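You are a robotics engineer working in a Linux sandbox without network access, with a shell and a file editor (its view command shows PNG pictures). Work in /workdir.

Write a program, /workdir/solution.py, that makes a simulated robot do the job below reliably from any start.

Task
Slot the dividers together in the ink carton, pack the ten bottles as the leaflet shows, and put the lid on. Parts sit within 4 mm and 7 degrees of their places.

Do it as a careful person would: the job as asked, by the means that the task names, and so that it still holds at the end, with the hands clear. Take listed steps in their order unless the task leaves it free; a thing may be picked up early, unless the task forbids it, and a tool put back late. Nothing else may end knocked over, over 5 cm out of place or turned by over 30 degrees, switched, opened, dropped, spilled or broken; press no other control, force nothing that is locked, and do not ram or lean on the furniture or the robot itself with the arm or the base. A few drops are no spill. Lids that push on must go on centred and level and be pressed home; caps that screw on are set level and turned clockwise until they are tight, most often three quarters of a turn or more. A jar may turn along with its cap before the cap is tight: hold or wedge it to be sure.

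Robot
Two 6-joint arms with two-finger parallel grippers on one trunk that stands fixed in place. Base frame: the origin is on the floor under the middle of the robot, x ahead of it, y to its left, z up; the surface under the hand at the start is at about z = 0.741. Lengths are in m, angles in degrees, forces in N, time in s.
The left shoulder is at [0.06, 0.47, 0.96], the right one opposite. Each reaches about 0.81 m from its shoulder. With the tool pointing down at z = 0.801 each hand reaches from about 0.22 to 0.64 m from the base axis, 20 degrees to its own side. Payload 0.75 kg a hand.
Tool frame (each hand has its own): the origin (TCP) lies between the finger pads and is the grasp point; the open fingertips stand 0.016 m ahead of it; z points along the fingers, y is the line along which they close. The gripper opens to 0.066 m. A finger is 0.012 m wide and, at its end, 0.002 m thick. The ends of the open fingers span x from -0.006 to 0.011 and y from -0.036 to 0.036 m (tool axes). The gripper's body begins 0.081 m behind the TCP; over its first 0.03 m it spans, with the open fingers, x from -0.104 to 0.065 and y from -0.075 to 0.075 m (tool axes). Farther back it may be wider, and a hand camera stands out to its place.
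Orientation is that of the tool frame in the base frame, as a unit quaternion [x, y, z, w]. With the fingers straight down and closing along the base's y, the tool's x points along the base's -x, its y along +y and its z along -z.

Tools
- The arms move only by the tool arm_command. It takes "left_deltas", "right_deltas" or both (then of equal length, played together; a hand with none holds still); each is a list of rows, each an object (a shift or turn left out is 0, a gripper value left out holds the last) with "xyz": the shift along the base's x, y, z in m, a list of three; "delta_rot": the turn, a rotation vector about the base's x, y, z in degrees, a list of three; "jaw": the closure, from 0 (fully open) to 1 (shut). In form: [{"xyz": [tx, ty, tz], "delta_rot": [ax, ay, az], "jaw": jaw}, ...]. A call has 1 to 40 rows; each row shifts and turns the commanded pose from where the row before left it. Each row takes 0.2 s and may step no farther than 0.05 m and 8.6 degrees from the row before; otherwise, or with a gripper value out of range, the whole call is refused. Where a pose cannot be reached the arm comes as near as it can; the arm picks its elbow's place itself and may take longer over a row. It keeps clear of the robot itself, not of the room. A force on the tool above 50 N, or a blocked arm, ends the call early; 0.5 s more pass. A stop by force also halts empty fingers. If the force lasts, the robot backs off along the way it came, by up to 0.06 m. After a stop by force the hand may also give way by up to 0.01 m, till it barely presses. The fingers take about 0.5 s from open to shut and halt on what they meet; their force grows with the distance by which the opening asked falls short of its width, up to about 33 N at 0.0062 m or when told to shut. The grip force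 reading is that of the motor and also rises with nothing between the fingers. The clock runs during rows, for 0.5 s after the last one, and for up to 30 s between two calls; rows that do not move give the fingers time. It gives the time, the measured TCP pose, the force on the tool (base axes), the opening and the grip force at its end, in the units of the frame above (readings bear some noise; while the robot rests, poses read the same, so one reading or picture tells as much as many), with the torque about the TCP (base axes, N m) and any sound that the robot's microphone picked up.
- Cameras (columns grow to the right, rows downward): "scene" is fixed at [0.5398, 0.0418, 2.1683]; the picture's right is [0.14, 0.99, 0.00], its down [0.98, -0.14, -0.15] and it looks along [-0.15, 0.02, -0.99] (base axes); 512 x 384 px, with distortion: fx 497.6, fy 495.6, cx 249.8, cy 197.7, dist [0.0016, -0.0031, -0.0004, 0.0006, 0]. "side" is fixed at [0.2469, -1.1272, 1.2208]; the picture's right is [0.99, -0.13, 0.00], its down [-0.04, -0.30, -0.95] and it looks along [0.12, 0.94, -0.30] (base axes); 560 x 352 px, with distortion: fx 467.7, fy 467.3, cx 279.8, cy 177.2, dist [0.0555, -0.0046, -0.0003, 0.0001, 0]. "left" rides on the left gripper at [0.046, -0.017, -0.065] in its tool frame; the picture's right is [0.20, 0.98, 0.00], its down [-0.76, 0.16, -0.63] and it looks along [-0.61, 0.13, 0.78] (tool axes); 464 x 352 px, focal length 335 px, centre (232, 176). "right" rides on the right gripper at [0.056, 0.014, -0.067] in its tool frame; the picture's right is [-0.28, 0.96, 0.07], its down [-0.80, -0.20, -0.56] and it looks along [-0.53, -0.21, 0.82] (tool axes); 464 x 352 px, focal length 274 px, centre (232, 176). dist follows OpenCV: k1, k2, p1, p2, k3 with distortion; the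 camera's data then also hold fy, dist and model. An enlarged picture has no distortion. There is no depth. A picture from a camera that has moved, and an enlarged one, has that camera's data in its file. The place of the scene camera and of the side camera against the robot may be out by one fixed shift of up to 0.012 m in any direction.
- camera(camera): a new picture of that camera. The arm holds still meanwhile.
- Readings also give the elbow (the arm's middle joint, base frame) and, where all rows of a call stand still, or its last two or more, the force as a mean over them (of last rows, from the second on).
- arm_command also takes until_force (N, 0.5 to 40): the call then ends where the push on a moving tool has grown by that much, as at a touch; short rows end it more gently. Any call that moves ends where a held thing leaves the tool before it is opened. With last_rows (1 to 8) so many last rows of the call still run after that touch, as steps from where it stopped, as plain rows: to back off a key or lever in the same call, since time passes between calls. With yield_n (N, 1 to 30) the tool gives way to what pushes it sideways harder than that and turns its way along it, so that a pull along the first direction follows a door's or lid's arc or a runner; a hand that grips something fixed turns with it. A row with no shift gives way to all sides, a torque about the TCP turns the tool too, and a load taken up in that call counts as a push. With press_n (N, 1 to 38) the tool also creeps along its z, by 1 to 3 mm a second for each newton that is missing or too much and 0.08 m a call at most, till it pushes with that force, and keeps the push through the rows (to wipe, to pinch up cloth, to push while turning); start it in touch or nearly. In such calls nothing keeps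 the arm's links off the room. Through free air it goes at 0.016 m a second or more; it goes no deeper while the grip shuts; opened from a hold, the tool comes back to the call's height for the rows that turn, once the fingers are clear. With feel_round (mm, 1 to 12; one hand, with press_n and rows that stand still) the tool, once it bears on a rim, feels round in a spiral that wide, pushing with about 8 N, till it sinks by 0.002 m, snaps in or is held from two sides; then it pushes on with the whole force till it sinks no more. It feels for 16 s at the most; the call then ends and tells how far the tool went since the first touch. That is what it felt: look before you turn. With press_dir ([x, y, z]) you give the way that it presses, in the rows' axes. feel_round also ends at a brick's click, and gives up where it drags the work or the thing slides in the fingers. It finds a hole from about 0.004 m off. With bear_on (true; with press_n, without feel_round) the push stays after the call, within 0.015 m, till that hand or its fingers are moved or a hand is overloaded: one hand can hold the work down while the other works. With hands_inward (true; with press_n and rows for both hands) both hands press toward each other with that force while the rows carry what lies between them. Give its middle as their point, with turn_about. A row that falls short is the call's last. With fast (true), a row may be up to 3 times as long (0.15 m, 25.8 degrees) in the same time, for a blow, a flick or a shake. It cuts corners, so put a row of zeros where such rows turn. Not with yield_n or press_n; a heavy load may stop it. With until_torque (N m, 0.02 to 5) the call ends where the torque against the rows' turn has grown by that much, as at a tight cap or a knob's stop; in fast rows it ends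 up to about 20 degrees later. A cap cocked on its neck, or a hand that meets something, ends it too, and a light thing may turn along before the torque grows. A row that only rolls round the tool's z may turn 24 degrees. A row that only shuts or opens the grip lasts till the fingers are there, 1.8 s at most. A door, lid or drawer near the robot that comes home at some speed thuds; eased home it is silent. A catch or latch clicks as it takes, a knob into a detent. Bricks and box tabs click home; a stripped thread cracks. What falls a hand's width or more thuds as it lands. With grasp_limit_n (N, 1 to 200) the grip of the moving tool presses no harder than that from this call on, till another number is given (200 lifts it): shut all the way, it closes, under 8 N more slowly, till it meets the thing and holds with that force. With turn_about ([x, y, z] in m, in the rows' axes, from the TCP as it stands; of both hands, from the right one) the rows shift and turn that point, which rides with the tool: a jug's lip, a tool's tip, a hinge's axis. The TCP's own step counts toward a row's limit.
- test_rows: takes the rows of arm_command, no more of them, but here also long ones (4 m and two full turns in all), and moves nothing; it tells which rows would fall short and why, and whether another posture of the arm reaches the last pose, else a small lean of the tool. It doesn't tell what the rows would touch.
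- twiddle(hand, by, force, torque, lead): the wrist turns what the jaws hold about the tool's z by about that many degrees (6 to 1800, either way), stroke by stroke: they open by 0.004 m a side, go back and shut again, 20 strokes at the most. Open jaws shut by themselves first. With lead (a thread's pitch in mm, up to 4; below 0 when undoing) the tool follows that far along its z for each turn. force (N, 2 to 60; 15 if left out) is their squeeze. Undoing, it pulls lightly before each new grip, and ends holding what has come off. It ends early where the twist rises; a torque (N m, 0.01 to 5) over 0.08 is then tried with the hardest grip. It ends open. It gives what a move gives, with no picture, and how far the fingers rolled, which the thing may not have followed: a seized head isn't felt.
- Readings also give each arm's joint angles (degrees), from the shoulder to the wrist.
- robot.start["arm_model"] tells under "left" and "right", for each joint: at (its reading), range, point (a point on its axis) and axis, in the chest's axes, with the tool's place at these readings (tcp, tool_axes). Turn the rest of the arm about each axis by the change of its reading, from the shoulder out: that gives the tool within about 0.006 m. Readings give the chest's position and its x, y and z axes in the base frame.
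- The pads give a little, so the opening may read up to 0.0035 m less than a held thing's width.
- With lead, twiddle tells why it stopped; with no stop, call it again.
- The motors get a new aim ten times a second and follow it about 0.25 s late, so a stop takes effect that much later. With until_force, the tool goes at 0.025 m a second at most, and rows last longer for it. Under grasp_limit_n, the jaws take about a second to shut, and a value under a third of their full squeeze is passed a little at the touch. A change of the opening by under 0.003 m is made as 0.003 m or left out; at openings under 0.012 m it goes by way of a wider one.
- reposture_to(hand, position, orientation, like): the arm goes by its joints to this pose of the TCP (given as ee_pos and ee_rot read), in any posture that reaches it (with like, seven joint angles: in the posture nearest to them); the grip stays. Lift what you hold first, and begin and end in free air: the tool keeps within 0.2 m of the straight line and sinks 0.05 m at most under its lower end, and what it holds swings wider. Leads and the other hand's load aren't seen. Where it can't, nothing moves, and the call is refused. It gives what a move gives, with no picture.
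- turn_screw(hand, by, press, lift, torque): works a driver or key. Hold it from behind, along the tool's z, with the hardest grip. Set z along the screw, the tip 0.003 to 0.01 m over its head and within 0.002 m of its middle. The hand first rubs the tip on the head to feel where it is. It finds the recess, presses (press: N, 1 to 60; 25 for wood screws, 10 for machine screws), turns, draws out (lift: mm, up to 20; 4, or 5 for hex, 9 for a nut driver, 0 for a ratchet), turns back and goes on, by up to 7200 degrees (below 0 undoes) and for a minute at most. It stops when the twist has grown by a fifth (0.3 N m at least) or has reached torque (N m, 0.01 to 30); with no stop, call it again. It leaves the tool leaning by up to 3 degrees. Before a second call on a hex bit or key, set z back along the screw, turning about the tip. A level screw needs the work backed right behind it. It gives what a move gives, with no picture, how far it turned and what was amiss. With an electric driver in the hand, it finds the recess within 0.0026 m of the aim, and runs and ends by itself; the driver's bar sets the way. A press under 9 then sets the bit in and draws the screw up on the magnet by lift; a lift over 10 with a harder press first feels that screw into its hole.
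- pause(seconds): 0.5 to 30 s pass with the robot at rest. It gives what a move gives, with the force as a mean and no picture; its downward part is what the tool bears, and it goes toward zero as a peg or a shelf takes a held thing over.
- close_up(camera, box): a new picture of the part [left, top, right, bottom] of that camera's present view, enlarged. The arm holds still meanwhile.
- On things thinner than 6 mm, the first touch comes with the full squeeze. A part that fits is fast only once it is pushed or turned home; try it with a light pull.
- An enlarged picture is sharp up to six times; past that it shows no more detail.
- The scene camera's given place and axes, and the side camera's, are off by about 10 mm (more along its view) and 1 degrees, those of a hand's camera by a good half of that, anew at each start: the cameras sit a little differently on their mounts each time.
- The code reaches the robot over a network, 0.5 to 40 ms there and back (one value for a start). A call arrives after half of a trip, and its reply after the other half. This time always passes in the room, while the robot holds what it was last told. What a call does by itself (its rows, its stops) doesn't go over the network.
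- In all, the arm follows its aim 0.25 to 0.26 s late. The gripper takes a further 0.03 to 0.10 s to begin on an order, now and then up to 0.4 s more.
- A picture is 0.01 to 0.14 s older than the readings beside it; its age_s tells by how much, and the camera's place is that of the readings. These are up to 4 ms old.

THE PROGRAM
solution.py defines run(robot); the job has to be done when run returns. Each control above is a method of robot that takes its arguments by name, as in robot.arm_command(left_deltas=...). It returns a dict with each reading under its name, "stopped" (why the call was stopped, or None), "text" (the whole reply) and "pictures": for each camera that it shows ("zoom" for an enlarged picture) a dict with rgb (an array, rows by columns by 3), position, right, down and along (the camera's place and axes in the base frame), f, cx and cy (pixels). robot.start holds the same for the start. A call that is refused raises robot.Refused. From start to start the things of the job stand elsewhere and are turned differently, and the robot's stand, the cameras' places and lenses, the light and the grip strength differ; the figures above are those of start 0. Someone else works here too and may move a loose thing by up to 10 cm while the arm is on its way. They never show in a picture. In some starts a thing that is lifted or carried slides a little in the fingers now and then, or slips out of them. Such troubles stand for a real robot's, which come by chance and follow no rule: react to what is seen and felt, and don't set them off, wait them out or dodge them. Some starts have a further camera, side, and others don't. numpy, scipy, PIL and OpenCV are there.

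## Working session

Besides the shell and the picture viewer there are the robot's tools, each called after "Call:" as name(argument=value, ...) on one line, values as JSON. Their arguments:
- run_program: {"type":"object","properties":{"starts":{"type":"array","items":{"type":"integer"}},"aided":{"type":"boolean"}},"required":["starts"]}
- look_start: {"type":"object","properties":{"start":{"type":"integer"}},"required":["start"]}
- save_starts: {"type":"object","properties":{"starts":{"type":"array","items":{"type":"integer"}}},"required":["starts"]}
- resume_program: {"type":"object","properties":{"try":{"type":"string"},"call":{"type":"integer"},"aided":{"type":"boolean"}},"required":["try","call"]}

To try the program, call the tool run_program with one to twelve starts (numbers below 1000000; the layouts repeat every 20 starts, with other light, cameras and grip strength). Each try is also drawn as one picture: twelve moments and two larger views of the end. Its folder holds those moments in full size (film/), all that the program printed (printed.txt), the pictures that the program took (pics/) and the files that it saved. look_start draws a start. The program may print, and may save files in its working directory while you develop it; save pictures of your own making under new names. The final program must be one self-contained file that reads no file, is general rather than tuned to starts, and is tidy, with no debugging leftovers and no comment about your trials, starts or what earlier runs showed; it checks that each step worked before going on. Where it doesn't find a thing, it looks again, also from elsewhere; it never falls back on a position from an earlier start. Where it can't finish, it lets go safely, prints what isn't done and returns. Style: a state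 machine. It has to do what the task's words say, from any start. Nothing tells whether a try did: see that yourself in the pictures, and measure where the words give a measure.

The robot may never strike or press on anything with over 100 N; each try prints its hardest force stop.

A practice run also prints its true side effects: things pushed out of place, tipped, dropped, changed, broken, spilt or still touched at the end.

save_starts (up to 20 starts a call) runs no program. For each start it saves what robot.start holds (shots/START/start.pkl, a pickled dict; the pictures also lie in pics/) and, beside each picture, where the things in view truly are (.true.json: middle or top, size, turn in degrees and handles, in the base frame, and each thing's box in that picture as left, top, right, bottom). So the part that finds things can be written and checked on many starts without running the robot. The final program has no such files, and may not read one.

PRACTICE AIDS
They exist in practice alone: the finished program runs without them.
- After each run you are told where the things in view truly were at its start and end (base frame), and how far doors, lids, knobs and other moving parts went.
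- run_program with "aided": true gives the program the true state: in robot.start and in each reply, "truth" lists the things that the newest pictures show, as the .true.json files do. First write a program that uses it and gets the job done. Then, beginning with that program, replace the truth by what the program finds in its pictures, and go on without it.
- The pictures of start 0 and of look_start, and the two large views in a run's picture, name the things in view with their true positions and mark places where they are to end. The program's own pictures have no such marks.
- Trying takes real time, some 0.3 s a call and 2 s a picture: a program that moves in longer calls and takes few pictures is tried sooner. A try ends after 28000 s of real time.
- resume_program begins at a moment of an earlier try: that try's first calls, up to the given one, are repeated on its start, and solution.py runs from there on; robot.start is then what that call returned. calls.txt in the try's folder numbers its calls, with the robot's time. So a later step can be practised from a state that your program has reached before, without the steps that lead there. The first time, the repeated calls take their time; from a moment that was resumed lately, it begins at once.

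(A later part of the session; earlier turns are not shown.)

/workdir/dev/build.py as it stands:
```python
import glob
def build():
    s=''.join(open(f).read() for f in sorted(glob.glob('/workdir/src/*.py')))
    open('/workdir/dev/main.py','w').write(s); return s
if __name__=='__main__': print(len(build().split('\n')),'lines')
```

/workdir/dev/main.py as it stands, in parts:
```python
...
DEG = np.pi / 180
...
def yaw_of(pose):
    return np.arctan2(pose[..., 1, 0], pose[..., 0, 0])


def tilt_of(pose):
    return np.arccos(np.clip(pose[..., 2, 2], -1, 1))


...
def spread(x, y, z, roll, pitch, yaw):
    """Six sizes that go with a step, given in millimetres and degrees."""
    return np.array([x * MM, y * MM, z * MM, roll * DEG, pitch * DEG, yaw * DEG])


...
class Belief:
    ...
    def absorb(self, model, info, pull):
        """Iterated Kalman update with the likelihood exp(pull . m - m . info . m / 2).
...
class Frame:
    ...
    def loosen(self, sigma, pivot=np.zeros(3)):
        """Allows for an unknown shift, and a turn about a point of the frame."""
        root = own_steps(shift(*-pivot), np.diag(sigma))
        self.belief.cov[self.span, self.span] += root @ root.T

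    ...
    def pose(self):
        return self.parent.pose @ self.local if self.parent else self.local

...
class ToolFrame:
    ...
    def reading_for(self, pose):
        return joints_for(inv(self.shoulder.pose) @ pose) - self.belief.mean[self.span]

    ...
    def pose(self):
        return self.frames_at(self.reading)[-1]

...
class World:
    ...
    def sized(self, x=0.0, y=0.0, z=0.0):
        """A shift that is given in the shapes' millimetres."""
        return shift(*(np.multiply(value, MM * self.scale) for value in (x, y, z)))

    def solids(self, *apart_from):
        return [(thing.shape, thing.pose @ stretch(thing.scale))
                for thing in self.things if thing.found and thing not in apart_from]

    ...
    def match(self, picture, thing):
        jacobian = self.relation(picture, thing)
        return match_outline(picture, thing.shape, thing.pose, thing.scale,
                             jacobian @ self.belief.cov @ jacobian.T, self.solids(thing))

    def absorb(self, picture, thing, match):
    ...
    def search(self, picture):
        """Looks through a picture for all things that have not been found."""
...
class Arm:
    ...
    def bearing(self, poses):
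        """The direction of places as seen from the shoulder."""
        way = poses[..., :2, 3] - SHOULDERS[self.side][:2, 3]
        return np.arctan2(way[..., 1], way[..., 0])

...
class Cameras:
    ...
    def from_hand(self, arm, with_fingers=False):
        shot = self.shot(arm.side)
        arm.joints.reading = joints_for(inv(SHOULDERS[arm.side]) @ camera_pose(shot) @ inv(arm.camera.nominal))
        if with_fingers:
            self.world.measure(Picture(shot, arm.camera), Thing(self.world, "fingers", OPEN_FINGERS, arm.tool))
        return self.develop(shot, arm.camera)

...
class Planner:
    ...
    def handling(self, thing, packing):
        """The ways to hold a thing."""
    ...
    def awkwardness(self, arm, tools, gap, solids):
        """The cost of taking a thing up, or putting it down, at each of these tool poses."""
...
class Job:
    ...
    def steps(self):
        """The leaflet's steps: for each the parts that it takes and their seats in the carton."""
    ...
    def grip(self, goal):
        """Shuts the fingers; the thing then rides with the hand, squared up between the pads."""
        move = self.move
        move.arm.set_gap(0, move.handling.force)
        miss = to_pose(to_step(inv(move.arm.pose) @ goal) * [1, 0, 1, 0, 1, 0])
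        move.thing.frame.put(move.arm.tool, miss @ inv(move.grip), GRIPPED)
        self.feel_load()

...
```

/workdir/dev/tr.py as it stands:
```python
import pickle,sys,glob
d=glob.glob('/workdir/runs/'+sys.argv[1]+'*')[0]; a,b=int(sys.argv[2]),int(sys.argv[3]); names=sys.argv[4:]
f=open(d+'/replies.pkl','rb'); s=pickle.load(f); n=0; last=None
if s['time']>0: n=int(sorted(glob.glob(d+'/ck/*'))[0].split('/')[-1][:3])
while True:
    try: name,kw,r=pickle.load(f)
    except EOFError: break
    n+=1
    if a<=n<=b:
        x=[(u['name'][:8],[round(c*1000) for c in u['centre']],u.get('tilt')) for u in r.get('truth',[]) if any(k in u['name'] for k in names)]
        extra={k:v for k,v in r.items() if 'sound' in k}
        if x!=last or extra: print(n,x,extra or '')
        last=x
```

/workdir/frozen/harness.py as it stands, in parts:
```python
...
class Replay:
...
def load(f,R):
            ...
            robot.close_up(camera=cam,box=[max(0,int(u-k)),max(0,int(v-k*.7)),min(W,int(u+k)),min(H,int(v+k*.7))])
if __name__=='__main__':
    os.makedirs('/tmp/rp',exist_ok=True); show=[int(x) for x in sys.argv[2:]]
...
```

```bash
cd /workdir && cat > dev/lg.py <<'E'
import sys,glob,re
d=glob.glob('/workdir/runs/'+sys.argv[1]+'*')[0]; a,b=int(sys.argv[2]),int(sys.argv[3]); skip=sys.argv[4] if len(sys.argv)>4 else None
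for l in open(d+'/log.txt'):
    m=re.search(r'\d+',l)
    if m and a<=int(m[0])<=b and not (skip and re.search(skip,l)): print(re.sub(r' lead \[.*?\]','',l.strip())[:170])
E
python3 dev/lg.py 023_start200 71 89; python3 dev/tr.py 023_start200 74 89 long carton; python3 dev/lg.py 023_start211 121 128 mv
```

```text
mv 71 l [359.1 400 800.1] off [-0.2 -0.1 -0.9 0 0.1 0.1] ++++-- gap 1.6 F [-2.9 0.8 4.6]
mv 72 l [360.6 399.6 829] off [1.4 -0.6 2.9 -0.1 -0.4 0] +---++ gap 1.6 F [-1.2 -0.7 -6.7]
mv 73 l [362.5 399.8 909.2] off [2.6 0 2.3 -0.1 -0.5 0.3] +---++ gap 1.6 F [-0.2 -0.9 -6.3]
73 t168 GRASP>carry
mv 74 l [328 41.4 888] off [0 3.1 -10.6 0.9 0.5 0.2] -+--++ gap 1.6 F [-8.8 11.7 -0.7]
74 t171 CARRY>align
see 75 long divider q0.68 n139 [0 0 -0.1 0.1 0.1 0.1] sd [0.6 0.1 0.7 0.2 0.5 0.3]
mv 76 l [329.3 36 887.7] off [1.2 -2.3 2.1 -0.3 -0.3 0] --+--+ gap 1.6 F [6.7 -9.3 1.7]
mv 77 l [326.2 37.4 869.1] off [-1.9 -0.9 -3.5 0.5 0.3 -0.1] -++--+ gap 1.6 F [-1.5 3.1 2.4]
see 78 long divider q0.68 n139 [-0.1 0 -0.1 0 0.1 0] sd [0.6 0.1 0.8 0.2 0.6 0.2]
see 78 carton q0.93 n168 [0 -0.6 0.1 0 0 0] sd [1.6 0.1 0.2 0.1 0.1 0.1]
mv 79 l [326.7 37.2 863.1] off [-1 -1.5 2.4 0 0.1 -0.2] +++--+ gap 1.6 F [0.6 -2.4 4]
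mv 80 l [326.5 40.1 860.3] off [-1.1 1.8 -2.7 0.4 0 0] +++++- gap 1.6 F [2.5 -3.8 2.9]
mv 81 l [327.6 38.8 860.2] off [0.2 -0.2 -0.2 -0.3 0.3 -0.1] +++--+ gap 1.6 F [-2.2 0.6 2.3]
81 t176 ALIGN>lower est [0.3 -0.1 63.6 -0.1 -0.3 -0.1] true-est [0.6 -0.6 -0.5] tilt 0
mv 82 l [330.5 38.3 853.5] off [2.8 -0.5 2.8 -0.2 -0.5 0.6] ++++-- gap 1.6 F [0.7 -1.2 4.6]
mv 83 l [330.1 37.9 844.2] off [2.4 -0.9 1.5 -0.3 -0.5 0.6] ++++-- gap 1.6 F [0.6 -2.1 4]
mv 84 l [329.8 38.5 829.5] off [2.1 -0.2 1.8 -0.2 -0.5 0.7] ++++-- gap 1.6 F [0.7 -2.4 3.8]
mv 85 l [330 38 811.1] off [2.3 -0.7 2.5 -0.2 -0.5 0.4] ++++-- gap 1.6 F [1.1 -1.7 3.7]
85 t181 LOWER>stand_up est [-1.3 2.6 14.5 0.5 0.2 0.4] true-est [0.5 -0.2 -0.4] tilt 1
mv 86 l [329.5 38.7 800.7] off [1.8 0 2.6 -0.2 -0.5 0.3] ++++-- gap 1.6 F [1.4 -2.7 2.9]
mv 87 l [329.2 39.1 799.1] off [1.6 0.4 2.5 -0.2 -0.5 0.3] ++++-- gap 1.6 F [1.6 -3.5 3.6]
mv 88 l [328.7 39.6 797.7] off [1 0.9 1.1 -0.2 -0.5 0.3] ++++-- gap 13.7 F [2.7 -1.6 3.7]
see 89 carton q0.72 n80 [0 -0.1 0.1 0 0 0.1] sd [2.2 0.1 0.1 0.1 0.1 0.2]
see 89 long divider q0.51 n314 [0 0 0 0 0 0] sd [2.4 1 1 5 0.5 0.6] FAIL
PRINT 89 Setback: the long divider is not between the fingers.
74 [('ink cart', [334, 42, 773], 0), ('long div', [333, 45, 865], 1)] 
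76 [('ink cart', [334, 42, 773], 0), ('long div', [335, 39, 865], 0)] 
77 [('ink cart', [334, 42, 773], 0), ('long div', [332, 41, 846], 1)] 
79 [('ink cart', [334, 42, 773], 0), ('long div', [332, 40, 841], 0)] 
80 [('ink cart', [334, 42, 773], 0), ('long div', [332, 43, 838], 0)] 
81 [('ink cart', [334, 42, 773], 0), ('long div', [333, 42, 837], 0)] 
82 [('ink cart', [334, 42, 773], 0), ('long div', [336, 41, 831], 1)] 
83 [('ink cart', [334, 42, 773], 0), ('long div', [336, 41, 821], 1)] 
84 [('ink cart', [334, 42, 773], 0), ('long div', [336, 42, 807], 1)] 
85 [('ink cart', [334, 42, 773], 0), ('long div', [336, 41, 788], 1)] 
86 [('ink cart', [334, 42, 773], 0), ('long div', [335, 42, 778], 1)] 
87 [('ink cart', [334, 42, 773], 0), ('long div', [335, 42, 777], 1)] 
88 [('ink cart', [334, 42, 773], 0), ('long div', [333, 45, 774], 8)] 
see 122 rack q0.71 n58 [-0.4 4.9 0 0 0 -0.1] sd [0.2 0.1 0.3 0.1 0.1 0.2]
see 122 long divider q0.72 n432 [0 -0.2 0.1 7.8 -0.2 -0.3] sd [0.4 0.2 0.5 0.2 0.3 0.1]
see 122 short divider q0.88 n117 [-0.4 -2.6 -0.1 0.7 0 0.1] sd [0.4 0.3 0.4 0.3 0.2 0.2]
see 122 short divider q0.90 n38 [-0.1 -0.7 0 2.5 0 -0.1] sd [0.8 0.6 0.4 0.6 0.2 0.4]
122 t252 INSPECT>grasp
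```

View /workdir/runs/023_start200/ov/089.png

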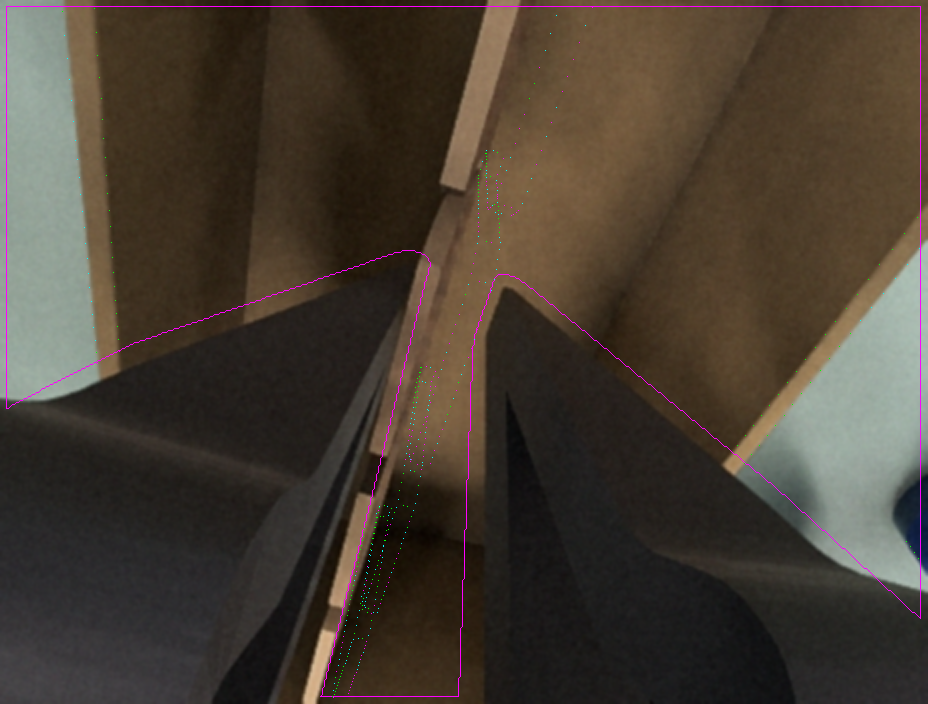

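```bash
cd /workdir && python3 dev/lg.py 023_start208 94 137 "short"; python3 dev/tr.py 023_start208 93 137 long carton | cut -c1-100
```

```text
mv 94 l [428.5 220.9 796] off [-1.3 1 -1.8 0 0 0] -+-+-- gap 27.7 F [-9.6 6.7 1.9]
mv 95 l [429.6 220 796.1] off [0.2 -0.2 -0.1 0.2 0.1 -0.1] -+-+-- gap 27.7 F [-10.1 6.8 2.4]
mv 96 l [430.1 220.1 796.2] off [0.5 0.1 0.1 0.1 0 -0.1] -+-+-- gap 1.7 F [-9.9 5.6 4]
mv 97 l [427.3 222.1 812.7] off [-2.3 2.1 -8.4 1 1.2 0.2] ---++- gap 1.7 F [-1.5 1.2 -6.9]
mv 98 l [430.9 219.7 894.5] off [1.2 -0.2 -9.3 1 1 0.3] ---++- gap 1.7 F [-1.2 0.7 -6.5]
98 t195 GRASP>carry
mv 99 l [291.9 58.5 890.6] off [0.3 2.7 -3.8 -0.2 0.4 -0.5] -+-++- gap 1.7 F [-6.9 13.2 -0.4]
99 t197 CARRY>align
see 100 long divider q0.76 n151 [-0.8 -0.6 -1.1 0.3 -1 0.1] sd [0.5 0.1 0.7 0.2 0.5 0.3]
mv 101 l [291.6 53.6 882.3] off [-0.9 -0.6 -0.4 0.2 0.2 0.3] -+-++- gap 1.7 F [-7.7 14.5 -0.7]
mv 102 l [292.9 51.2 870.2] off [0.4 -2.9 0.5 -0.5 -0.1 0.2] ++++-+ gap 1.7 F [1.7 -3.6 4.2]
see 103 long divider q0.70 n150 [0 0.1 -0.7 0 0.1 -0.1] sd [0.5 0.1 0.8 0.2 0.5 0.2]
see 103 carton q0.94 n179 [0 0.2 -0.1 0 0 0] sd [1.5 0.1 0.2 0.1 0.1 0.1]
mv 104 l [292.3 55.5 858] off [-0.3 1.2 -0.3 0.1 -0.3 -0.1] ++++-+ gap 1.7 F [0.9 -2.9 4.6]
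mv 105 l [291.7 55 857.4] off [-0.7 0.3 -0.7 0.1 0.2 -0.2] +++--+ gap 1.7 F [1.6 -4 5.4]
mv 106 l [291.8 55.3 856.6] off [-0.5 0.7 -0.9 0.2 0.1 0.2] +++--- gap 1.7 F [-0.4 1.1 3.5]
mv 107 l [291.7 55.5 855] off [-0.6 0.8 -1.7 0.3 0.2 0.1] +++--+ gap 1.7 F [-3.3 4.1 3.9]
mv 108 l [293.2 54.4 854.6] off [0.8 -0.3 -0.5 -0.2 0.1 0.1] +++--+ gap 1.7 F [-1 2.1 3.3]
108 t203 ALIGN>lower est [0.2 0.5 60.5 0 -0.3 0.1] true-est [1 -0.5 -3.5] tilt 1
mv 109 l [293.4 55.9 847.3] off [0.8 1.6 -1 0.3 -0.1 0] -+++-- gap 1.7 F [-1.5 4 3.1]
mv 110 l [293.6 54.4 840.3] off [0.9 0.2 0 0.3 -0.2 0] -+++-- gap 1.7 F [1.4 0.4 4.2]
mv 111 l [293.8 54.7 824.8] off [1.2 0.4 -0.5 0.3 -0.4 0] -+++-- gap 1.7 F [2.3 -2.1 4.4]
mv 112 l [293.5 55.3 806.1] off [0.9 1 0.1 0.3 -0.3 -0.1] -+++-- gap 1.7 F [2.8 -2.9 5]
112 t208 LOWER>stand_up est [-1.3 1.2 12.1 0.3 0.3 -0.1] true-est [1.1 0 -4] tilt 0
mv 113 l [293.3 55.3 797.6] off [0.6 1 2.1 0.3 -0.3 -0.1] -+++-- gap 1.7 F [2.4 -0.9 8.3]
mv 114 l [293.4 55.3 797.5] off [0.8 1 3.5 0.2 -0.3 -0.1] -+++-- gap 1.7 F [3.5 -4.7 12.2]
mv 115 l [293.6 55.1 797.5] off [0.9 0.8 5.5 0.3 -0.3 -0.1] -+++-- gap 1.7 F [0.5 0.9 13.9]
mv 116 l [293.8 55.2 797.4] off [1.2 0.9 8.4 0.2 -0.5 -0.1] -+++-- gap 1.7 F [2.4 -0.4 17.3]
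116 t212 STAND_UP>back_off est [-1.1 1.7 3.4 0.5 0.2 -0.1] true-est [1 -0.4 -3.3] tilt 1
mv 117 l [293.9 54.4 901] off [1.2 0.1 2.6 0 -0.5 -0.1] ---++- gap 1.7 F [-0.6 1 -6.5]
117 t215 BACK_OFF>align
see 118 long divider q0.75 n148 [0.2 0.1 -0.8 -0.1 -0.1 0.1] sd [0.5 0.1 0.8 0.2 0.5 0.2]
mv 119 l [293.3 53.1 883.4] off [0.8 -1.2 -0.7 0 0.1 0.1] -++--- gap 1.7 F [0.7 -3 5]
mv 120 l [292.2 54.6 871.9] off [-0.3 0.3 0.8 -0.1 0.1 -0.1] -+++-- gap 1.7 F [1.6 -2.8 5.5]
see 121 long divider q0.72 n149 [0.2 0.1 -0.8 -0.1 0 0] sd [0.5 0.1 0.9 0.2 0.5 0.2]
see 121 carton q0.95 n179 [0 0.4 -0.2 0 0 0.4] sd [2.2 0.1 0.2 0.1 0.1 0.1]
mv 122 l [291.6 55.5 858.2] off [-1.1 1 -1.7 -0.2 0.1 -0.5] -+++-- gap 1.7 F [2.1 -3.3 4.3]
mv 123 l [292.7 56.7 856.7] off [0.3 1.7 -1.7 0.5 -0.2 0.2] -+++-- gap 1.7 F [-1.1 3.5 3.5]
mv 124 l [292.1 53.3 855.8] off [-0.4 -1.9 -1 -0.2 0.3 0.2] -+---+ gap 1.7 F [-4.6 8.1 1.3]
mv 125 l [293.3 54.5 855.9] off [0.7 0.2 0.1 0.2 -0.2 -0.2] ++-+++ gap 1.7 F [-8.9 13.4 -0.5]
mv 126 l [292 54.2 855.9] off [-0.8 -0.2 0 0.1 0.2 0] ++--+- gap 1.7 F [-7 9.8 0.9]
mv 127 l [292.3 54.5 855.6] off [-0.3 0.2 -0.3 0.1 0 0] ++-+-- gap 1.7 F [-6.1 9.8 1.3]
127 t222 ALIGN>lower est [-0.2 -0.5 60 -0.1 0.2 0] true-est [0.1 0.4 -1.9] tilt 0
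mv 128 l [293.1 54.6 851.2] off [0.4 0 1.3 -0.4 -0.3 -0.1] ++++-- gap 1.7 F [1.1 -2.5 5.1]
mv 129 l [293.2 54.6 844.2] off [0.5 0.1 2.3 -0.5 -0.3 -0.1] ++++-- gap 1.7 F [1.9 -3 6.7]
mv 130 l [295.3 55.9 834.3] off [2.6 1.4 7.4 -0.4 -0.4 -0.1] ++++-- gap 1.7 F [3.3 -4.3 16.8]
mv 131 l [295.3 52.3 824.2] off [2.6 -2.3 16.6 -1.4 -0.7 -0.1] ++++-- gap 2 F [-1.6 1 21.8]
131 t226 LOWER>stand_up est [3.7 3.2 28.5 0.7 -1.4 -0.1] true-est [-2.9 -0.9 9.6] tilt 12
mv 132 l [295.3 50.2 810.5] off [2.6 -4.3 13.4 -1.7 -0.9 -0.1] ++++-- gap 2.8 F [1.4 -3.4 18.2]
mv 133 l [295.4 49.8 809.3] off [2.7 -4.7 13.7 -1.8 -0.9 -0.2] ++++-- gap 2 F [-0.4 -1.5 16.9]
mv 134 l [295.2 50.7 803.9] off [2.5 -3.8 10.2 -1.5 -0.8 -0.2] ++++-- gap 2.2 F [2.6 -5.5 12.1]
mv 135 l [295.3 50.7 802.3] off [2.6 -3.8 11.6 -1.5 -0.8 -0.3] ++++-- gap 2 F [-1.8 1.7 16]
135 t230 STAND_UP>back_off est [5.3 3.3 6.6 0.8 -1.5 -0.3] true-est [-2.5 -0.9 22.5] tilt 17
mv 136 l [294.1 54.5 898.5] off [1.4 0 -1.4 0 -0.2 0.2] +--++- gap 1.7 F [-0.7 1.3 -7.2]
136 t233 BACK_OFF>align
see 137 long divider q0.37 n120 [0 0 0 0 0 0] sd [0.5 0.1 0.9 0.2 0.5 0.2] FAIL
PRINT 137 Setback: the long divider does not sit in the fingers as it should.
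93 [('ink cart', [300, 55, 768], 0), ('long div', [440, 219, 773], 0)] 
97 [('ink cart', [300, 55, 768], 0), ('long div', [437, 221, 789], 1)] 
98 [('ink cart', [300, 55, 768], 0), ('long div', [440, 219, 871], 1)] 
99 [('ink cart', [300, 55, 768], 0), ('long div', [299, 58, 862], 0)] 
101 [('ink cart', [300, 55, 768], 0), ('long div', [299, 54, 853], 1)] 
102 [('ink cart', [300, 55, 768], 0), ('long div', [300, 51, 842], 1)] 
103 [('ink cart', [300, 55, 768], 0), ('long div', [300, 51, 841], 1)] 
104 [('ink cart', [300, 55, 768], 0), ('long div', [300, 56, 829], 1)] 
105 [('ink cart', [300, 55, 768], 0), ('long div', [299, 55, 829], 1)] 
106 [('ink cart', [300, 55, 768], 0), ('long div', [299, 55, 828], 1)] 
107 [('ink cart', [300, 55, 768], 0), ('long div', [299, 56, 826], 1)] 
108 [('ink cart', [300, 55, 768], 0), ('long div', [300, 54, 826], 1)] 
109 [('ink cart', [300, 56, 768], 0), ('long div', [301, 56, 819], 1)] 
110 [('ink cart', [300, 56, 768], 0), ('long div', [301, 55, 812], 1)] 
111 [('ink cart', [300, 55, 768], 0), ('long div', [301, 55, 796], 0)] 
112 [('ink cart', [300, 55, 768], 0), ('long div', [301, 55, 777], 0)] 
113 [('ink cart', [300, 55, 768], 0), ('long div', [301, 55, 769], 0)] 
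116 [('ink cart', [300, 55, 768], 0), ('long div', [301, 55, 769], 1)] 
117 [('ink cart', [300, 55, 768], 0), ('long div', [302, 54, 872], 0)] 
119 [('ink cart', [300, 55, 768], 0), ('long div', [301, 53, 855], 0)] 
120 [('ink cart', [300, 55, 768], 0), ('long div', [299, 55, 843], 0)] 
122 [('ink cart', [300, 55, 768], 0), ('long div', [299, 55, 830], 0)] 
123 [('ink cart', [300, 55, 768], 0), ('long div', [300, 57, 828], 0)] 
124 [('ink cart', [300, 55, 768], 0), ('long div', [299, 53, 827], 0)] 
125 [('ink cart', [300, 55, 768], 0), ('long div', [301, 54, 827], 0)] 
126 [('ink cart', [300, 55, 768], 0), ('long div', [299, 54, 827], 0)] 
127 [('ink cart', [300, 55, 768], 0), ('long div', [300, 55, 827], 0)] 
128 [('ink cart', [300, 55, 768], 0), ('long div', [301, 54, 822], 2)] 
129 [('ink cart', [300, 54, 772], 2), ('long div', [301, 53, 816], 6)] 
130 [('ink cart', [301, 53, 768], 0), ('long div', [303, 53, 807], 11)] 
131 [('ink cart', [301, 53, 768], 0), ('long div', [303, 53, 807], 12)] 
132 [('ink cart', [301, 53, 768], 0), ('long div', [303, 51, 803], 14)] 
133 [('ink cart', [301, 53, 768], 0), ('long div', [303, 51, 802], 14)] 
134 [('ink cart', [301, 54, 768], 0), ('long div', [303, 52, 798], 17)] 
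136 [('ink cart', [301, 59, 768], 0), ('long div', [302, 56, 895], 16)] 
```

```bash
cd /workdir && python3 dev/lg.py 023_start214 91 223 "mv|see.*(rack|long)|CARRY|BACK_OFF|GRASP|INSPECT|RELEASE" | grep -v "see 1[4-7]" | cut -c1-130; python3 dev/tr.py 023_start214 92 126 long carton | cut -c1-100 | awk 'NR%2'; python3 dev/lg.py 023_start205 75 93 "mv|bottle|lid|rack"; python3 dev/tr.py 023_start205 72 77 long
```

```text
see 98 carton q0.94 n159 [0 -1 0 0 0 0.1] sd [1.6 0.1 0.2 0.1 0.1 0.1]
103 t187 ALIGN>lower est [0.4 0 57.5 -0.2 -0.1 0] true-est [-0.3 0 -0.4] tilt 0
107 t192 LOWER>back_off est [-0.8 -7.9 38.6 -1.6 0.9 -0.2] true-est [2 2.3 0.6] tilt 10
see 112 carton q0.92 n154 [0 -1.1 0 0 0 0.7] sd [2.2 0.1 0.2 0.1 0.1 0.1]
116 t201 ALIGN>lower est [-0.2 -0.2 58.1 -0.1 0.3 0.2] true-est [3.6 -0.1 2] tilt 1
120 t206 LOWER>back_off est [-5.1 -3.1 36.5 -1.4 0.5 -0.6] true-est [4.4 1.1 2.6] tilt 9
see 125 carton q0.93 n163 [0 0.5 0 0 0 0] sd [2.7 0.1 0.2 0.1 0.1 0.1]
134 t218 ALIGN>lower est [-0.3 -1 57.4 -0.4 0 0] true-est [0.8 0 0.7] tilt 0
138 t222 LOWER>stand_up est [-0.3 -1.7 14.8 -0.4 0.4 0.1] true-est [2 0.3 1.3] tilt 0
142 t227 STAND_UP>release est [0.7 -1.2 0.3 -0.2 -0.1 -0.3] true-est [0.4 -0.6 -0.2] tilt 0
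146 t230 VERIFY>choose est [0.6 -4.8 0.5 -3.9 0.2 -0.2] true-est [0.3 1.2 -0.3] tilt 0
146 t230 CHOOSE>choose_first_short
146 t230 CHOOSE_FIRST_SHORT>inspect left short divider cost 0.7 at [321.9 304.1] -> seat [-62.6 0 -90] q [-60.9 47.1 67.9 -4.9 66.
161 t249 ALIGN>lower est [-0.1 0.1 61.1 0.1 0 -0.4] true-est [0.9 -0.2 -1] tilt 0
166 t256 LOWER>release est [0.1 -0.2 1.1 -0.3 0.1 0.1] true-est [-0.2 -0.6 -1] tilt 0
170 t259 VERIFY>choose est [0.2 0.3 1.1 0 0.2 0] true-est [-0.4 -1 -1] tilt 0
170 t259 CHOOSE>inspect left short divider cost 0.9 at [377.7 340] -> seat [62.6 0 -90] q [-49.9 32.2 97.4 0.7 42.4 -21.4] tilt 10
see 181 short divider q0.74 n101 [1.4 0.1 0.5 0.2 -0.3 0.4] sd [0.4 0.2 0.7 0.2 0.4 0.3]
see 184 short divider q0.76 n101 [0.1 0 0.1 0 -0.1 0] sd [0.4 0.2 0.8 0.2 0.4 0.3]
see 184 carton q0.89 n211 [0.3 0.1 0 0 0 0] sd [0.1 0.2 0.2 0.1 0.1 0.1]
189 t280 ALIGN>lower est [0.2 0.3 59.5 -0.1 -0.1 -0.1] true-est [-0.5 -0.9 -0.4] tilt 0
195 t287 LOWER>back_off est [-0.9 -4.3 8.4 -1 0.7 0.3] true-est [0.2 3.2 -0.3] tilt 2
see 197 short divider q0.73 n102 [0.5 0.1 0.2 0 -0.5 0] sd [0.4 0.2 0.9 0.2 0.5 0.3]
see 200 short divider q0.75 n102 [0.1 0 0.1 0 -0.3 0] sd [0.4 0.2 1 0.2 0.5 0.3]
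see 200 carton q0.89 n210 [2.3 1.2 0 0 0 0.7] sd [0.1 0.2 0.2 0.1 0.1 0.1]
206 t297 ALIGN>lower est [0.3 -0.3 59.1 -0.1 0.2 0.1] true-est [0.1 -0.7 -1] tilt 0
210 t302 LOWER>back_off est [-3.6 -6.5 38.4 -2.3 0.7 -0.3] true-est [2.7 8.5 5.8] tilt 16
see 212 short divider q0.52 n100 [0.7 0.2 0.4 -0.1 -0.6 0.2] sd [0.5 0.2 1 0.2 0.6 0.3]
see 215 short divider q0.63 n98 [7.5 -0.5 7.3 -0.6 -10.1 -0.3] sd [0.7 0.2 2.2 0.2 0.8 0.4]
see 215 carton q0.89 n221 [0.3 -5.1 0 0 0 -0.7] sd [0.1 0.2 0.2 0.1 0.1 0.1]
217 t309 ALIGN>lower est [0.1 -0.6 59.4 -0.3 0.1 0] true-est [-0.2 1.2 -1.3] tilt 4
221 t315 LOWER>back_off est [-2.4 -6.6 41 -2 0.6 -0.3] true-est [1.6 9.5 3.1] tilt 14
see 223 short divider q0.43 n99 [0 0 0 0 0 0] sd [0.7 0.2 2.2 0.2 0.8 0.4] FAIL
PRINT 223 Setback: the short divider does not sit in the fingers as it should.
92 [('ink cart', [347, 42, 768], 0), ('long div', [401, 359, 796], 0)] 
94 [('ink cart', [347, 42, 768], 0), ('long div', [347, 45, 864], 1)] 
96 [('ink cart', [347, 42, 768], 0), ('long div', [347, 41, 855], 0)] 
99 [('ink cart', [347, 42, 768], 0), ('long div', [345, 43, 829], 0)] 
101 [('ink cart', [347, 42, 768], 0), ('long div', [347, 43, 827], 1)] 
103 [('ink cart', [347, 42, 768], 0), ('long div', [347, 42, 826], 0)] 
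105 [('ink cart', [347, 42, 771], 2), ('long div', [349, 38, 820], 2)] 
107 [('ink cart', [346, 39, 768], 0), ('long div', [351, 38, 808], 10)] 
110 [('ink cart', [346, 39, 768], 0), ('long div', [345, 42, 855], 2)] 
113 [('ink cart', [346, 39, 768], 0), ('long div', [347, 43, 831], 1)] 
116 [('ink cart', [346, 39, 768], 0), ('long div', [348, 42, 829], 1)] 
118 [('ink cart', [347, 39, 771], 1), ('long div', [348, 40, 818], 3)] 
120 [('ink cart', [347, 40, 768], 0), ('long div', [348, 39, 808], 9)] 
123 [('ink cart', [347, 41, 768], 0), ('long div', [351, 42, 860], 0)] 
126 [('ink cart', [347, 41, 768], 0), ('long div', [347, 43, 829], 0)] 
see 77 long divider q0.45 n191 [0 0 0 0 0 0] sd [0.7 0.1 0.5 0.2 0.6 0.1] FAIL
PRINT 77 Setback: the long divider does not sit in the fingers as it should.
78 t177 RECOVER>survey
see 89 carton q0.86 n732 [0.3 -0.4 0 0 0 0.1] sd [0.2 0.2 0.5 0.1 0 0.1]
89 t182 SURVEY>seek missing [] ['blue', 'black', 'red']
89 t182 SEEK>carry
90 t189 CARRY>align
see 91 long divider q0.53 n191 [-0.1 0 0 0 0.1 0] sd [0.9 0.1 0.6 0.1 0.7 0.1]
72 [('long div', [461, 458, 875], 0)] 
73 [('long div', [434, 145, 860], 1)] 
75 [('long div', [435, 144, 854], 1)] 
76 [('long div', [436, 144, 838], 0)] 
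```

```bash
cd /workdir && cat > dev/al.py <<'E'
import glob,sys,re,numpy as np,collections
np.set_printoptions(precision=1,suppress=True)
S=collections.defaultdict(list)
for d in sorted(sum([glob.glob('/workdir/runs/'+a+'*') for a in sys.argv[1:]],[])):
    name=None; seen=[]
    for l in open(d+'/log.txt'):
        m=re.match(r'\d+ t\d+ CHOOSE\w*>\w+ \w+ (.*) cost',l)
        if m: name=m[1]; first=True
        if 'CARRY>' in l or 'BACK_OFF' in l: seen=[]
        if name and re.match(r'\s+see \d+ '+name,l): seen.append(re.search(r'q\S+',l)[0]+re.search(r'\[.*?\]',l)[0])
        m=re.match(r'(\d+) t\d+ ALIGN>\w+ est \[(.*?)\] true-est \[(.*?)\] tilt (\d+)',l)
        if m:
            e=np.array(m[3].split(),float); S[name.split()[-1] if 'bottle' in name else name].append(e)
            if first and (np.abs(e).max()>2.2 or int(m[4])>1): print(d[-3:],m[1],name,e,'tilt',m[4],seen[:1])
            first=False
for k,v in S.items(): print(k,len(v),'median',np.median(v,0),'mad',1.48*np.median(np.abs(v-np.median(v,0)),0))
E
python3 dev/al.py 023 020; python3 dev/lg.py 023_start209 12 42 "mv" | cut -c1-100 | awk '$0!~/see/ || $2<21' | head -60
```

```text
102 315 red bottle [-2.3  1.2 -0.5] tilt 1 ['q0.81[-1.2 0.8 -2.4 0.2 -0.5 0]']
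204 112 long divider [-2.4 -0.1  1.8] tilt 1 ['q0.72[-1.8 0.6 -0.7 0.5 -1.3 0.1]']
208 108 long divider [ 1.  -0.5 -3.5] tilt 1 ['q0.76[-0.8 -0.6 -1.1 0.3 -1 0.1]']
long divider 25 median [-0.2 -0.1  0.8] mad [1.2 0.6 1.8]
short divider 40 median [ 0.   0.1 -0.1] mad [0.4 0.6 0.7]
bottle 69 median [ 0.2 -0.1  0.1] mad [0.6 0.7 0.4]
12 t12 SURVEY>calibrate missing [] ['red', 'black', 'blue']
see 14 fingers q0.98 n200 [2.1 3.7 7 0.2 0.1 0] sd [0.1 0.1 0.3 0.4 0.3 0.3]
see 14 short divider q0.61 n197 [-2 -12.4 -0.4 0 0 -0.5] sd [0.4 0.9 2.5 0.8 0.7 0.3]
see 14 rack q0.48 n101 [0.8 -2.5 2.2 -2 -0.6 0.2] sd [0.6 0.9 2.5 0.4 0.6 0.3]
see 14 long divider q0.37 n516 [0 0 0 0 0 0] sd [0.9 1.1 2.9 0.5 0.6 0.3] FAIL
see 14 short divider q0.55 n198 [0.3 0 -0.6 0 -0.2 0.1] sd [0.4 0.8 2.1 0.5 0.5 0.3]
see 14 short divider q0.54 n198 [0.1 -0.1 -0.4 0 0 0] sd [0.3 0.9 1.9 0.4 0.5 0.3]
see 14 carton q0.51 n388 [2.2 1.7 -6.7 1.6 0 0.5] sd [0.9 1.1 1.7 0.2 0.2 0.1]
see 14 short divider q0.45 n224 [-0.3 0.1 1.5 -0.1 0 0] sd [0.3 1 1.7 0.4 0.2 0.2]
see 16 fingers q0.96 n200 [0 0.1 0 0.2 0 0.1] sd [0.1 0.1 0.2 0.3 0.3 0.2]
see 16 carton q0.53 n548 [-1.7 4.3 -9.2 -0.4 0.4 -0.3] sd [0.3 0.4 1.3 0.3 0.3 0.1]
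see 16 black bottle q0.64 n151 [0 1.6 2 0 0 0.3] sd [0.6 0.5 1.4 0.2 0.2 30]
see 16 black bottle q0.21 n206 [0 0 0 0 0 0] sd [0.3 0.7 1.4 0.2 0.2 30] FAIL
see 16 blue bottle q0.20 n210 [0 0 0 0 0 0] sd [0.6 0.7 1.3 0.2 0.2 30] FAIL
see 16 blue bottle q0.20 n208 [0 0 0 0 0 0] sd [0.4 0.9 1.5 0.2 0.2 30] FAIL
see 16 red bottle q0.25 n210 [0 0 0 0 0 0] sd [0.4 1.2 1.7 0.2 0.2 30] FAIL
see 16 red bottle q0.29 n206 [0 0 0 0 0 0] sd [0.7 1.2 1.7 0.2 0.2 30] FAIL
see 18 blue bottle q0.24 n208 [0 0 0 0 0 0] sd [2.3 3.7 3.1 0.5 0.5 30] FAIL
see 18 red bottle q0.34 n143 [0 0 0 0 0 0] sd [2.7 3.7 4.2 0.5 0.5 30] FAIL
see 18 blue bottle q0.51 n164 [-0.7 9.3 -9.4 1 0.6 0.7] sd [1.1 0.2 1 0.2 0.3 30]
see 18 carton q0.11 n719 [0 0 0 0 0 0] sd [1.3 0.6 0.9 0.2 0.3 0.2] FAIL
see 18 red bottle q0.28 n162 [0 0 0 0 0 0] sd [1.3 0.6 1.3 0.2 0.3 30] FAIL
see 18 black bottle q0.47 n207 [0.2 0.5 0.1 -0.1 -0.2 0.3] sd [1.1 0.2 0.7 0.2 0.2 30]
see 18 red bottle q0.39 n183 [0 0 0 0 0 0] sd [1.4 0.4 1 0.2 0.2 30] FAIL
see 20 carton q0.20 n190 [0 0 0 0 0 0] sd [0.9 1.2 0.9 0.2 0.2 0.2] FAIL
see 20 black bottle q0.17 n206 [0 0 0 0 0 0] sd [1.1 1.5 0.9 0.2 0.2 30] FAIL
see 20 black bottle q0.37 n30 [0 0 0 0 0 0] sd [1 1.8 1.2 0.2 0.2 30] FAIL
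see 20 blue bottle q0.16 n194 [0 0 0 0 0 0] sd [1.2 1.1 0.8 0.2 0.2 30] FAIL
see 20 blue bottle q0.18 n106 [0 0 0 0 0 0] sd [1.3 1.4 0.8 0.2 0.2 30] FAIL
see 20 red bottle q0.19 n207 [0 0 0 0 0 0] sd [1.4 1.9 1 0.2 0.2 30] FAIL
see 20 red bottle q0.32 n69 [0 0 0 0 0 0] sd [1.6 1.4 0.9 0.2 0.2 30] FAIL
42 t122 SEEK>choose
42 t122 CHOOSE>inspect right blue bottle cost 0.3 at [279.6 10.4] -> table [420 -250 40] q [33.6 21 
```

```bash
cd /workdir/dev && export OMP_NUM_THREADS=1 && cat > ck.py <<'E'
import build; build.build()
from harness import *
def at(run,n):
    d=glob.glob('/workdir/runs/'+run+'*')[0]; R=Replay(d); cks=sorted(glob.glob(d+'/ck/*'),key=lambda f:int(os.path.basename(f).split('_')[0]))
    num=lambda f:int(os.path.basename(f).split('_')[0])
    f=[c for c in cks if num(c)<=n][-1]
    for _ in range(num(f)-(num(cks[0]) if R.start['time']>0 else 0)): pickle.load(R.f)
    job,state=load(f,R); return job,R,state
E
python3 - <<'E'
from ck import *
job,R,st=at('023_start206',523); w=job.world; pl=job.planner; print(st,R.n,w.lid.pose[:3,3]*1000,yaw_of(w.lid.pose)/DEG)
h=pl.handling(w.lid,True); arm=job.arms[0]; seat=job.steps()[-1][1]
print(pl.awkwardness(arm,w.lid.pose@h.symmetries@h.grips[:,None],h.opening,w.solids(w.lid)).T)
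print(pl.awkwardness(arm,w.carton.pose@seat@h.symmetries@h.grips[:,None],h.opening,w.solids(w.lid)).T)
print(arm.joints.reading_for(w.lid.pose@h.symmetries[0]@h.grips)/DEG)
for d in sorted(glob.glob('/workdir/runs/023*')):
    job,R,st=at(d.split('/')[-1],45); w=job.world; p=w.lid.pose; a=job.arms[0]
    print(d[-3:],p[:2,3]*1000,'r %.0f'%(norm(p[:2,3]-[.06,.47])*1000),'rel yaw %.0f'%((yaw_of(p)-a.bearing(p))/DEG%180),'edge %.0f'%(w.table_edge[:,0].min()*1000),'z %.0f'%(w.table.pose[2,3]*1000), job.planner.awkwardness(a,p@h.symmetries@h.grips[:,None],h.opening,w.solids(w.lid)).min().round(1))
E
```

```text
choose 523 [724.3 343.8 736.9] 33.09564588966334
[[inf inf inf inf inf inf inf inf inf]
 [inf inf inf inf inf inf inf inf inf]]
[[inf inf inf 0.5 0.1 0.3 0.5 1.1 2.1]
 [2.0 1.3 1.1 1.0 1.1 1.4 inf inf inf]]
[[ -3.4   nan   nan   nan   nan   nan]
 [ -4.8   nan   nan   nan   nan   nan]
 [ -6.3   nan   nan   nan   nan   nan]
 [ -8.2   nan   nan   nan   nan   nan]
 [-10.2   nan   nan   nan   nan   nan]
 [-12.4   nan   nan   nan   nan   nan]
 [-14.7   nan   nan   nan   nan   nan]
 [-17.1  72.6  19.4  21.5  68.7 -55.6]
 [-19.3  63.8  41.1  35.8  54.2 -70.1]]
200 [584.2 370.1] r 534 rel yaw 54 edge 164 z 740 0.2
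204 [518.7 393.6] r 465 rel yaw 101 edge 152 z 731 0.4
205 [689.0 483.8] r 629 rel yaw 7 edge 260 z 731 0.0
206 [724.8 343.4] r 677 rel yaw 44 edge 244 z 737 inf
207 [603.2 386.9] r 550 rel yaw 35 edge 196 z 748 0.1
208 [583.0 405.8] r 527 rel yaw 155 edge 152 z 737 0.0
209 [710.6 363.9] r 659 rel yaw 16 edge 208 z 740 0.2
210 [592.0 456.3] r 532 rel yaw 1 edge 208 z 732 0.0
211 [473.6 517.1] r 416 rel yaw 95 edge 176 z 738 0.4
212 [559.5 383.5] r 507 rel yaw 109 edge 160 z 734 0.3
213 [459.1 378.4] r 409 rel yaw 101 edge 192 z 748 0.4
214 [586.8 371.5] r 536 rel yaw 80 edge 216 z 738 0.4
```

```bash
cd /workdir && cat > dev/moved.py <<'E'
import pickle,glob,sys,numpy as np
for d in sorted(sum([glob.glob('/workdir/runs/'+a+'*') for a in sys.argv[1:]],[])):
    f=open(d+'/replies.pkl','rb'); s=pickle.load(f); n=0; known=[[u['name'],np.array(u['centre'])] for u in s['truth']]; hands=[]; out=[]
    while n<700:
        try: name,kw,r=pickle.load(f)
        except EOFError: break
        n+=1
        if 'left_ee_pos' in r: hands=(hands+[r['left_ee_pos'],r['right_ee_pos']])[-4:]
        T=r.get('truth',[]); free=list(range(len(known))); rest=[]
        for u in T:
            c=[k for k in free if known[k][0]==u['name'] and np.linalg.norm(known[k][1]-u['centre'])<.012]
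            if c: free.remove(c[0]); known[c[0]][1]=np.array(u['centre'])
            else: rest.append(u)
        for u in rest:
            c=[k for k in free if known[k][0]==u['name']]
            if not c: known.append([u['name'],np.array(u['centre'])]); continue
            k=min(c,key=lambda k:np.linalg.norm(known[k][1]-u['centre']))
            if min(np.linalg.norm(np.subtract(h,u['centre'])) for h in hands)>.1 and u['centre'][2]<.8 and len(T)>=len(known): out.append((n,u['name'],(known[k][1]*1000).astype(int).tolist(),[int(x*1000) for x in u['centre']]))
            known[k][1]=np.array(u['centre']); free.remove(k)
    print(d[-12:],out[:2])
E
python3 dev/moved.py 020 023
```

```text
020_start102 [(362, 'ink bottle', [335, 240, 815], [291, 196, 761])]
020_start103 []
020_start113 []
023_start200 []
023_start204 [(70, 'ink carton', [466, 138, 761], [464, 139, 779]), (74, 'ink carton', [346, 14, 860], [346, 11, 791])]
023_start205 []
023_start206 []
023_start207 []
023_start208 [(74, 'ink carton', [547, 6, 768], [545, 7, 786]), (79, 'ink carton', [295, 59, 800], [299, 60, 783])]
023_start209 []
023_start210 []
023_start211 [(117, 'short divider', [215, 408, 772], [229, 409, 772]), (129, 'short divider', [230, 409, 772], [230, 410, 794])]
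023_start212 []
023_start213 [(93, 'short divider', [197, 332, 785], [211, 329, 785])]
023_start214 []
```

```bash
cd /workdir/dev && export OMP_NUM_THREADS=1 && cat > held_data.py <<'E'
from ck import *
os.makedirs('/tmp/held',exist_ok=True)
def cases(pats):
    for d in sorted(sum([glob.glob('/workdir/runs/'+a+'*') for a in pats],[])):
        if d[-3:] in('204','209','211'): continue
        R=Replay(d); reps=[]
        while len(reps)<620:
            try: reps.append(pickle.load(R.f))
            except EOFError: break
        for f in sorted(glob.glob(d+'/ck/*_align.pkl')):
            n=int(os.path.basename(f).split('_')[0])
            if n>=len(reps): continue
            R=Replay(d); job,_=load(f,R)
            if job.move.seat is None: continue
            R.close_up=lambda **k: reps[n][2]
            p=job.cameras.from_hand(job.move.arm); T=reps[n-1][2].get('truth',[]); t=job.move.thing; w=job.world
            c=[u for u in T if 'carton' in u['name']]; us=[u for u in T if u['name']==t.name or 'bottle' in t.name and 'bottle' in u['name']]
            if not(c and us): continue
            u=max(us,key=lambda u:u['centre'][2])
            def err(t=t,u=u,c=c,w=w): return t.pose[:3,:3].T@(np.subtract(u['centre'],c[0]['centre'])-((t.pose@w.sized(z=(BOTTLE_HEIGHT if 'bottle' in t.name else CARD_HEIGHT)/2))-w.carton.pose@w.sized(z=CARTON_SIZE[2]/2))[:3,3])*1000
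            yield d[-3:],n,job,p,err,u['tilt']
if __name__=='__main__':
  for s,n,job,p,err,tilt in cases(['020','023']):
    m=job.move; t=m.thing; w=job.world
    if 'divider' not in t.name or (t.name[0]=='s' and s not in('214','206','212')): continue
    mean,cov=w.belief.mean.copy(),w.belief.cov.copy(); out=''
    for D in (spread(1.5,.1,3,.3,2,.2),spread(3,.1,6,.3,9,.2)):
        w.belief.mean,w.belief.cov=mean.copy(),cov.copy(); t.frame.put(m.arm.tool,t.frame.nominal,KNOWN); e0=err(); t.frame.loosen(D,m.grip[:3,3]); M=w.match(p,t); w.absorb(p,t,M)
        out+=' | q%.2f %s t%.0f'%(M.quality,err(),tilt_of(t.pose)/DEG)
    print(s,n,t.name[0],job.tries,e0,'t%d'%tilt,out)
E
python3 held_data.py | sed 's/  */ /g;s/\[ /[/g'
```

```text
102 94 l 0 [1.1 -0.6 0.5] t1 | q0.75 [0.1 -0.6 1.6] t1 | q0.75 [0.1 -0.6 1.6] t1
103 74 l 0 [0.4 -0.1 0.2] t1 | q0.64 [-0.2 -0.1 1.1] t1 | q0.63 [-0.2 -0.1 1.2] t1
113 191 l 0 [-0.4 -0.5 0.3] t2 | q0.74 [-0.5 -0.5 0.9] t2 | q0.74 [-0.5 -0.5 0.9] t2
200 74 l 0 [0.9 -0.2 -0.3] t1 | q0.68 [0.6 -0.2 0.3] t1 | q0.68 [0.6 -0.2 0.5] t1
205 73 l 0 [-0.1 -0.3 0.3] t1 | q0.51 [-0.2 -0.3 0.8] t1 | q0.51 [-0.3 -0.3 0.9] t1
205 90 l 0 [-0.2 0.6 0.2] t1 | q0.54 [-0.2 0.6 0.6] t1 | q0.54 [-0.3 0.6 0.7] t1
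206 76 l 0 [-0.4 -0.8 0.9] t1 | q0.60 [-0.4 -0.8 1.9] t1 | q0.60 [-0.4 -0.8 2.0] t1
206 118 s 0 [-1.3 -0.0 0.2] t1 | q0.84 [-1.4 -0.1 1.1] t1 | q0.84 [-1.5 -0.1 1.2] t1
206 151 s 0 [-0.6 -0.7 -0.2] t0 | q0.83 [-0.9 -0.8 1.0] t0 | q0.83 [-1.0 -0.8 1.1] t0
206 175 s 0 [0.8 -0.2 0.8] t1 | q0.81 [0.3 -0.2 1.4] t1 | q0.80 [0.3 -0.2 1.5] t1
206 191 s 1 [-1.9 0.1 0.1] t0 | q0.79 [-2.4 -0.0 0.8] t0 | q0.78 [-2.5 -0.0 0.9] t0
206 216 s 0 [0.1 0.1 -0.1] t1 | q0.82 [-0.6 -0.0 0.9] t1 | q0.82 [-0.7 -0.0 1.0] t1
207 95 l 0 [-0.1 0.2 0.2] t0 | q0.76 [-0.7 0.2 0.8] t1 | q0.76 [-0.7 0.2 0.8] t1
208 99 l 0 [-1.2 -0.9 -5.5] t0 | q0.76 [-0.8 -0.8 0.3] t1 | q0.76 [-0.8 -0.9 0.7] t0
208 117 l 1 [-0.2 0.0 -5.4] t0 | q0.74 [0.0 0.1 0.3] t0 | q0.75 [-0.0 0.0 0.5] t0
208 136 l 2 [1.2 -0.8 19.7] t16 | q0.29 [4.6 -0.9 11.8] t2 | q0.43 [3.4 -0.6 1.2] t7
208 150 l 2 [-2.3 -0.6 19.4] t16 | q0.30 [1.0 -0.7 11.4] t2 | q0.40 [0.4 -0.5 4.7] t4
208 164 l 2 [-3.0 -0.2 18.6] t13 | q0.29 [0.9 -0.4 17.2] t0 | q0.62 [0.0 -0.4 10.3] t13
208 178 l 2 [-3.0 -0.4 18.7] t14 | q0.31 [0.3 -0.5 11.1] t1 | q0.46 [0.2 -0.4 2.5] t11
210 117 l 0 [0.2 -0.2 0.4] t0 | q0.59 [-0.0 -0.3 0.9] t0 | q0.59 [-0.1 -0.3 1.0] t0
212 115 l 0 [-0.2 0.1 -0.7] t1 | q0.77 [-0.4 0.1 0.4] t1 | q0.77 [-0.5 0.1 0.7] t1
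212 152 s 0 [-1.2 0.5 -0.4] t1 | q0.89 [-0.8 0.3 1.0] t1 | q0.89 [-0.8 0.3 1.1] t1
212 188 s 0 [-0.1 0.3 -0.9] t1 | q0.85 [-0.6 0.1 0.4] t1 | q0.85 [-0.7 0.1 0.8] t1
212 220 s 0 [0.4 0.3 -0.9] t2 | q0.86 [-0.1 0.1 0.3] t1 | q0.86 [-0.2 0.1 0.6] t1
212 246 s 0 [0.3 0.7 -0.6] t2 | q0.85 [-0.5 0.6 0.5] t1 | q0.85 [-0.6 0.6 0.9] t1
213 106 l 0 [-1.9 0.0 0.5] t1 | q0.68 [-1.5 -0.0 1.4] t1 | q0.68 [-1.5 -0.0 1.5] t1
214 94 l 0 [-0.7 -1.1 -0.6] t1 | q0.62 [-1.0 -1.0 1.0] t1 | q0.62 [-1.0 -1.1 1.2] t1
214 108 l 1 [-2.1 -1.1 0.1] t8 | q0.62 [-3.3 -1.0 2.6] t6 | q0.64 [-3.6 -1.0 2.2] t7
214 121 l 2 [-2.0 0.5 0.4] t10 | q0.59 [-1.7 0.6 -0.0] t9 | q0.60 [-1.7 0.6 0.7] t10
214 156 s 0 [1.7 1.1 -0.3] t1 | q0.70 [0.8 1.0 1.3] t1 | q0.70 [0.7 1.0 1.6] t1
214 180 s 0 [2.4 -0.3 0.5] t1 | q0.73 [0.5 -0.3 1.1] t1 | q0.73 [0.4 -0.3 1.5] t1
214 196 s 1 [2.9 -2.2 0.3] t1 | q0.73 [0.8 -2.3 0.6] t1 | q0.73 [0.6 -2.3 0.9] t1
214 211 s 2 [-1.2 -0.5 6.5] t15 | q0.44 [-2.2 -0.7 7.7] t0 | q0.74 [-5.3 -0.7 3.1] t15
214 222 s 3 [-3.0 1.3 10.6] t13 | q0.38 [-2.7 1.1 9.9] t13 | q0.43 [-3.8 1.2 4.8] t6
214 236 s 3 [3.3 0.9 11.1] t12 | q0.39 [4.1 0.8 11.2] t15 | q0.41 [4.3 0.7 13.0] t17
214 250 s 3 [3.0 0.2 11.5] t12 | q0.39 [3.7 0.1 12.3] t14 | q0.39 [3.5 0.1 11.9] t15
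214 264 s 3 [3.2 0.2 12.1] t12 | q0.39 [4.1 0.1 11.6] t15 | q0.44 [2.2 0.1 9.9] t3
```

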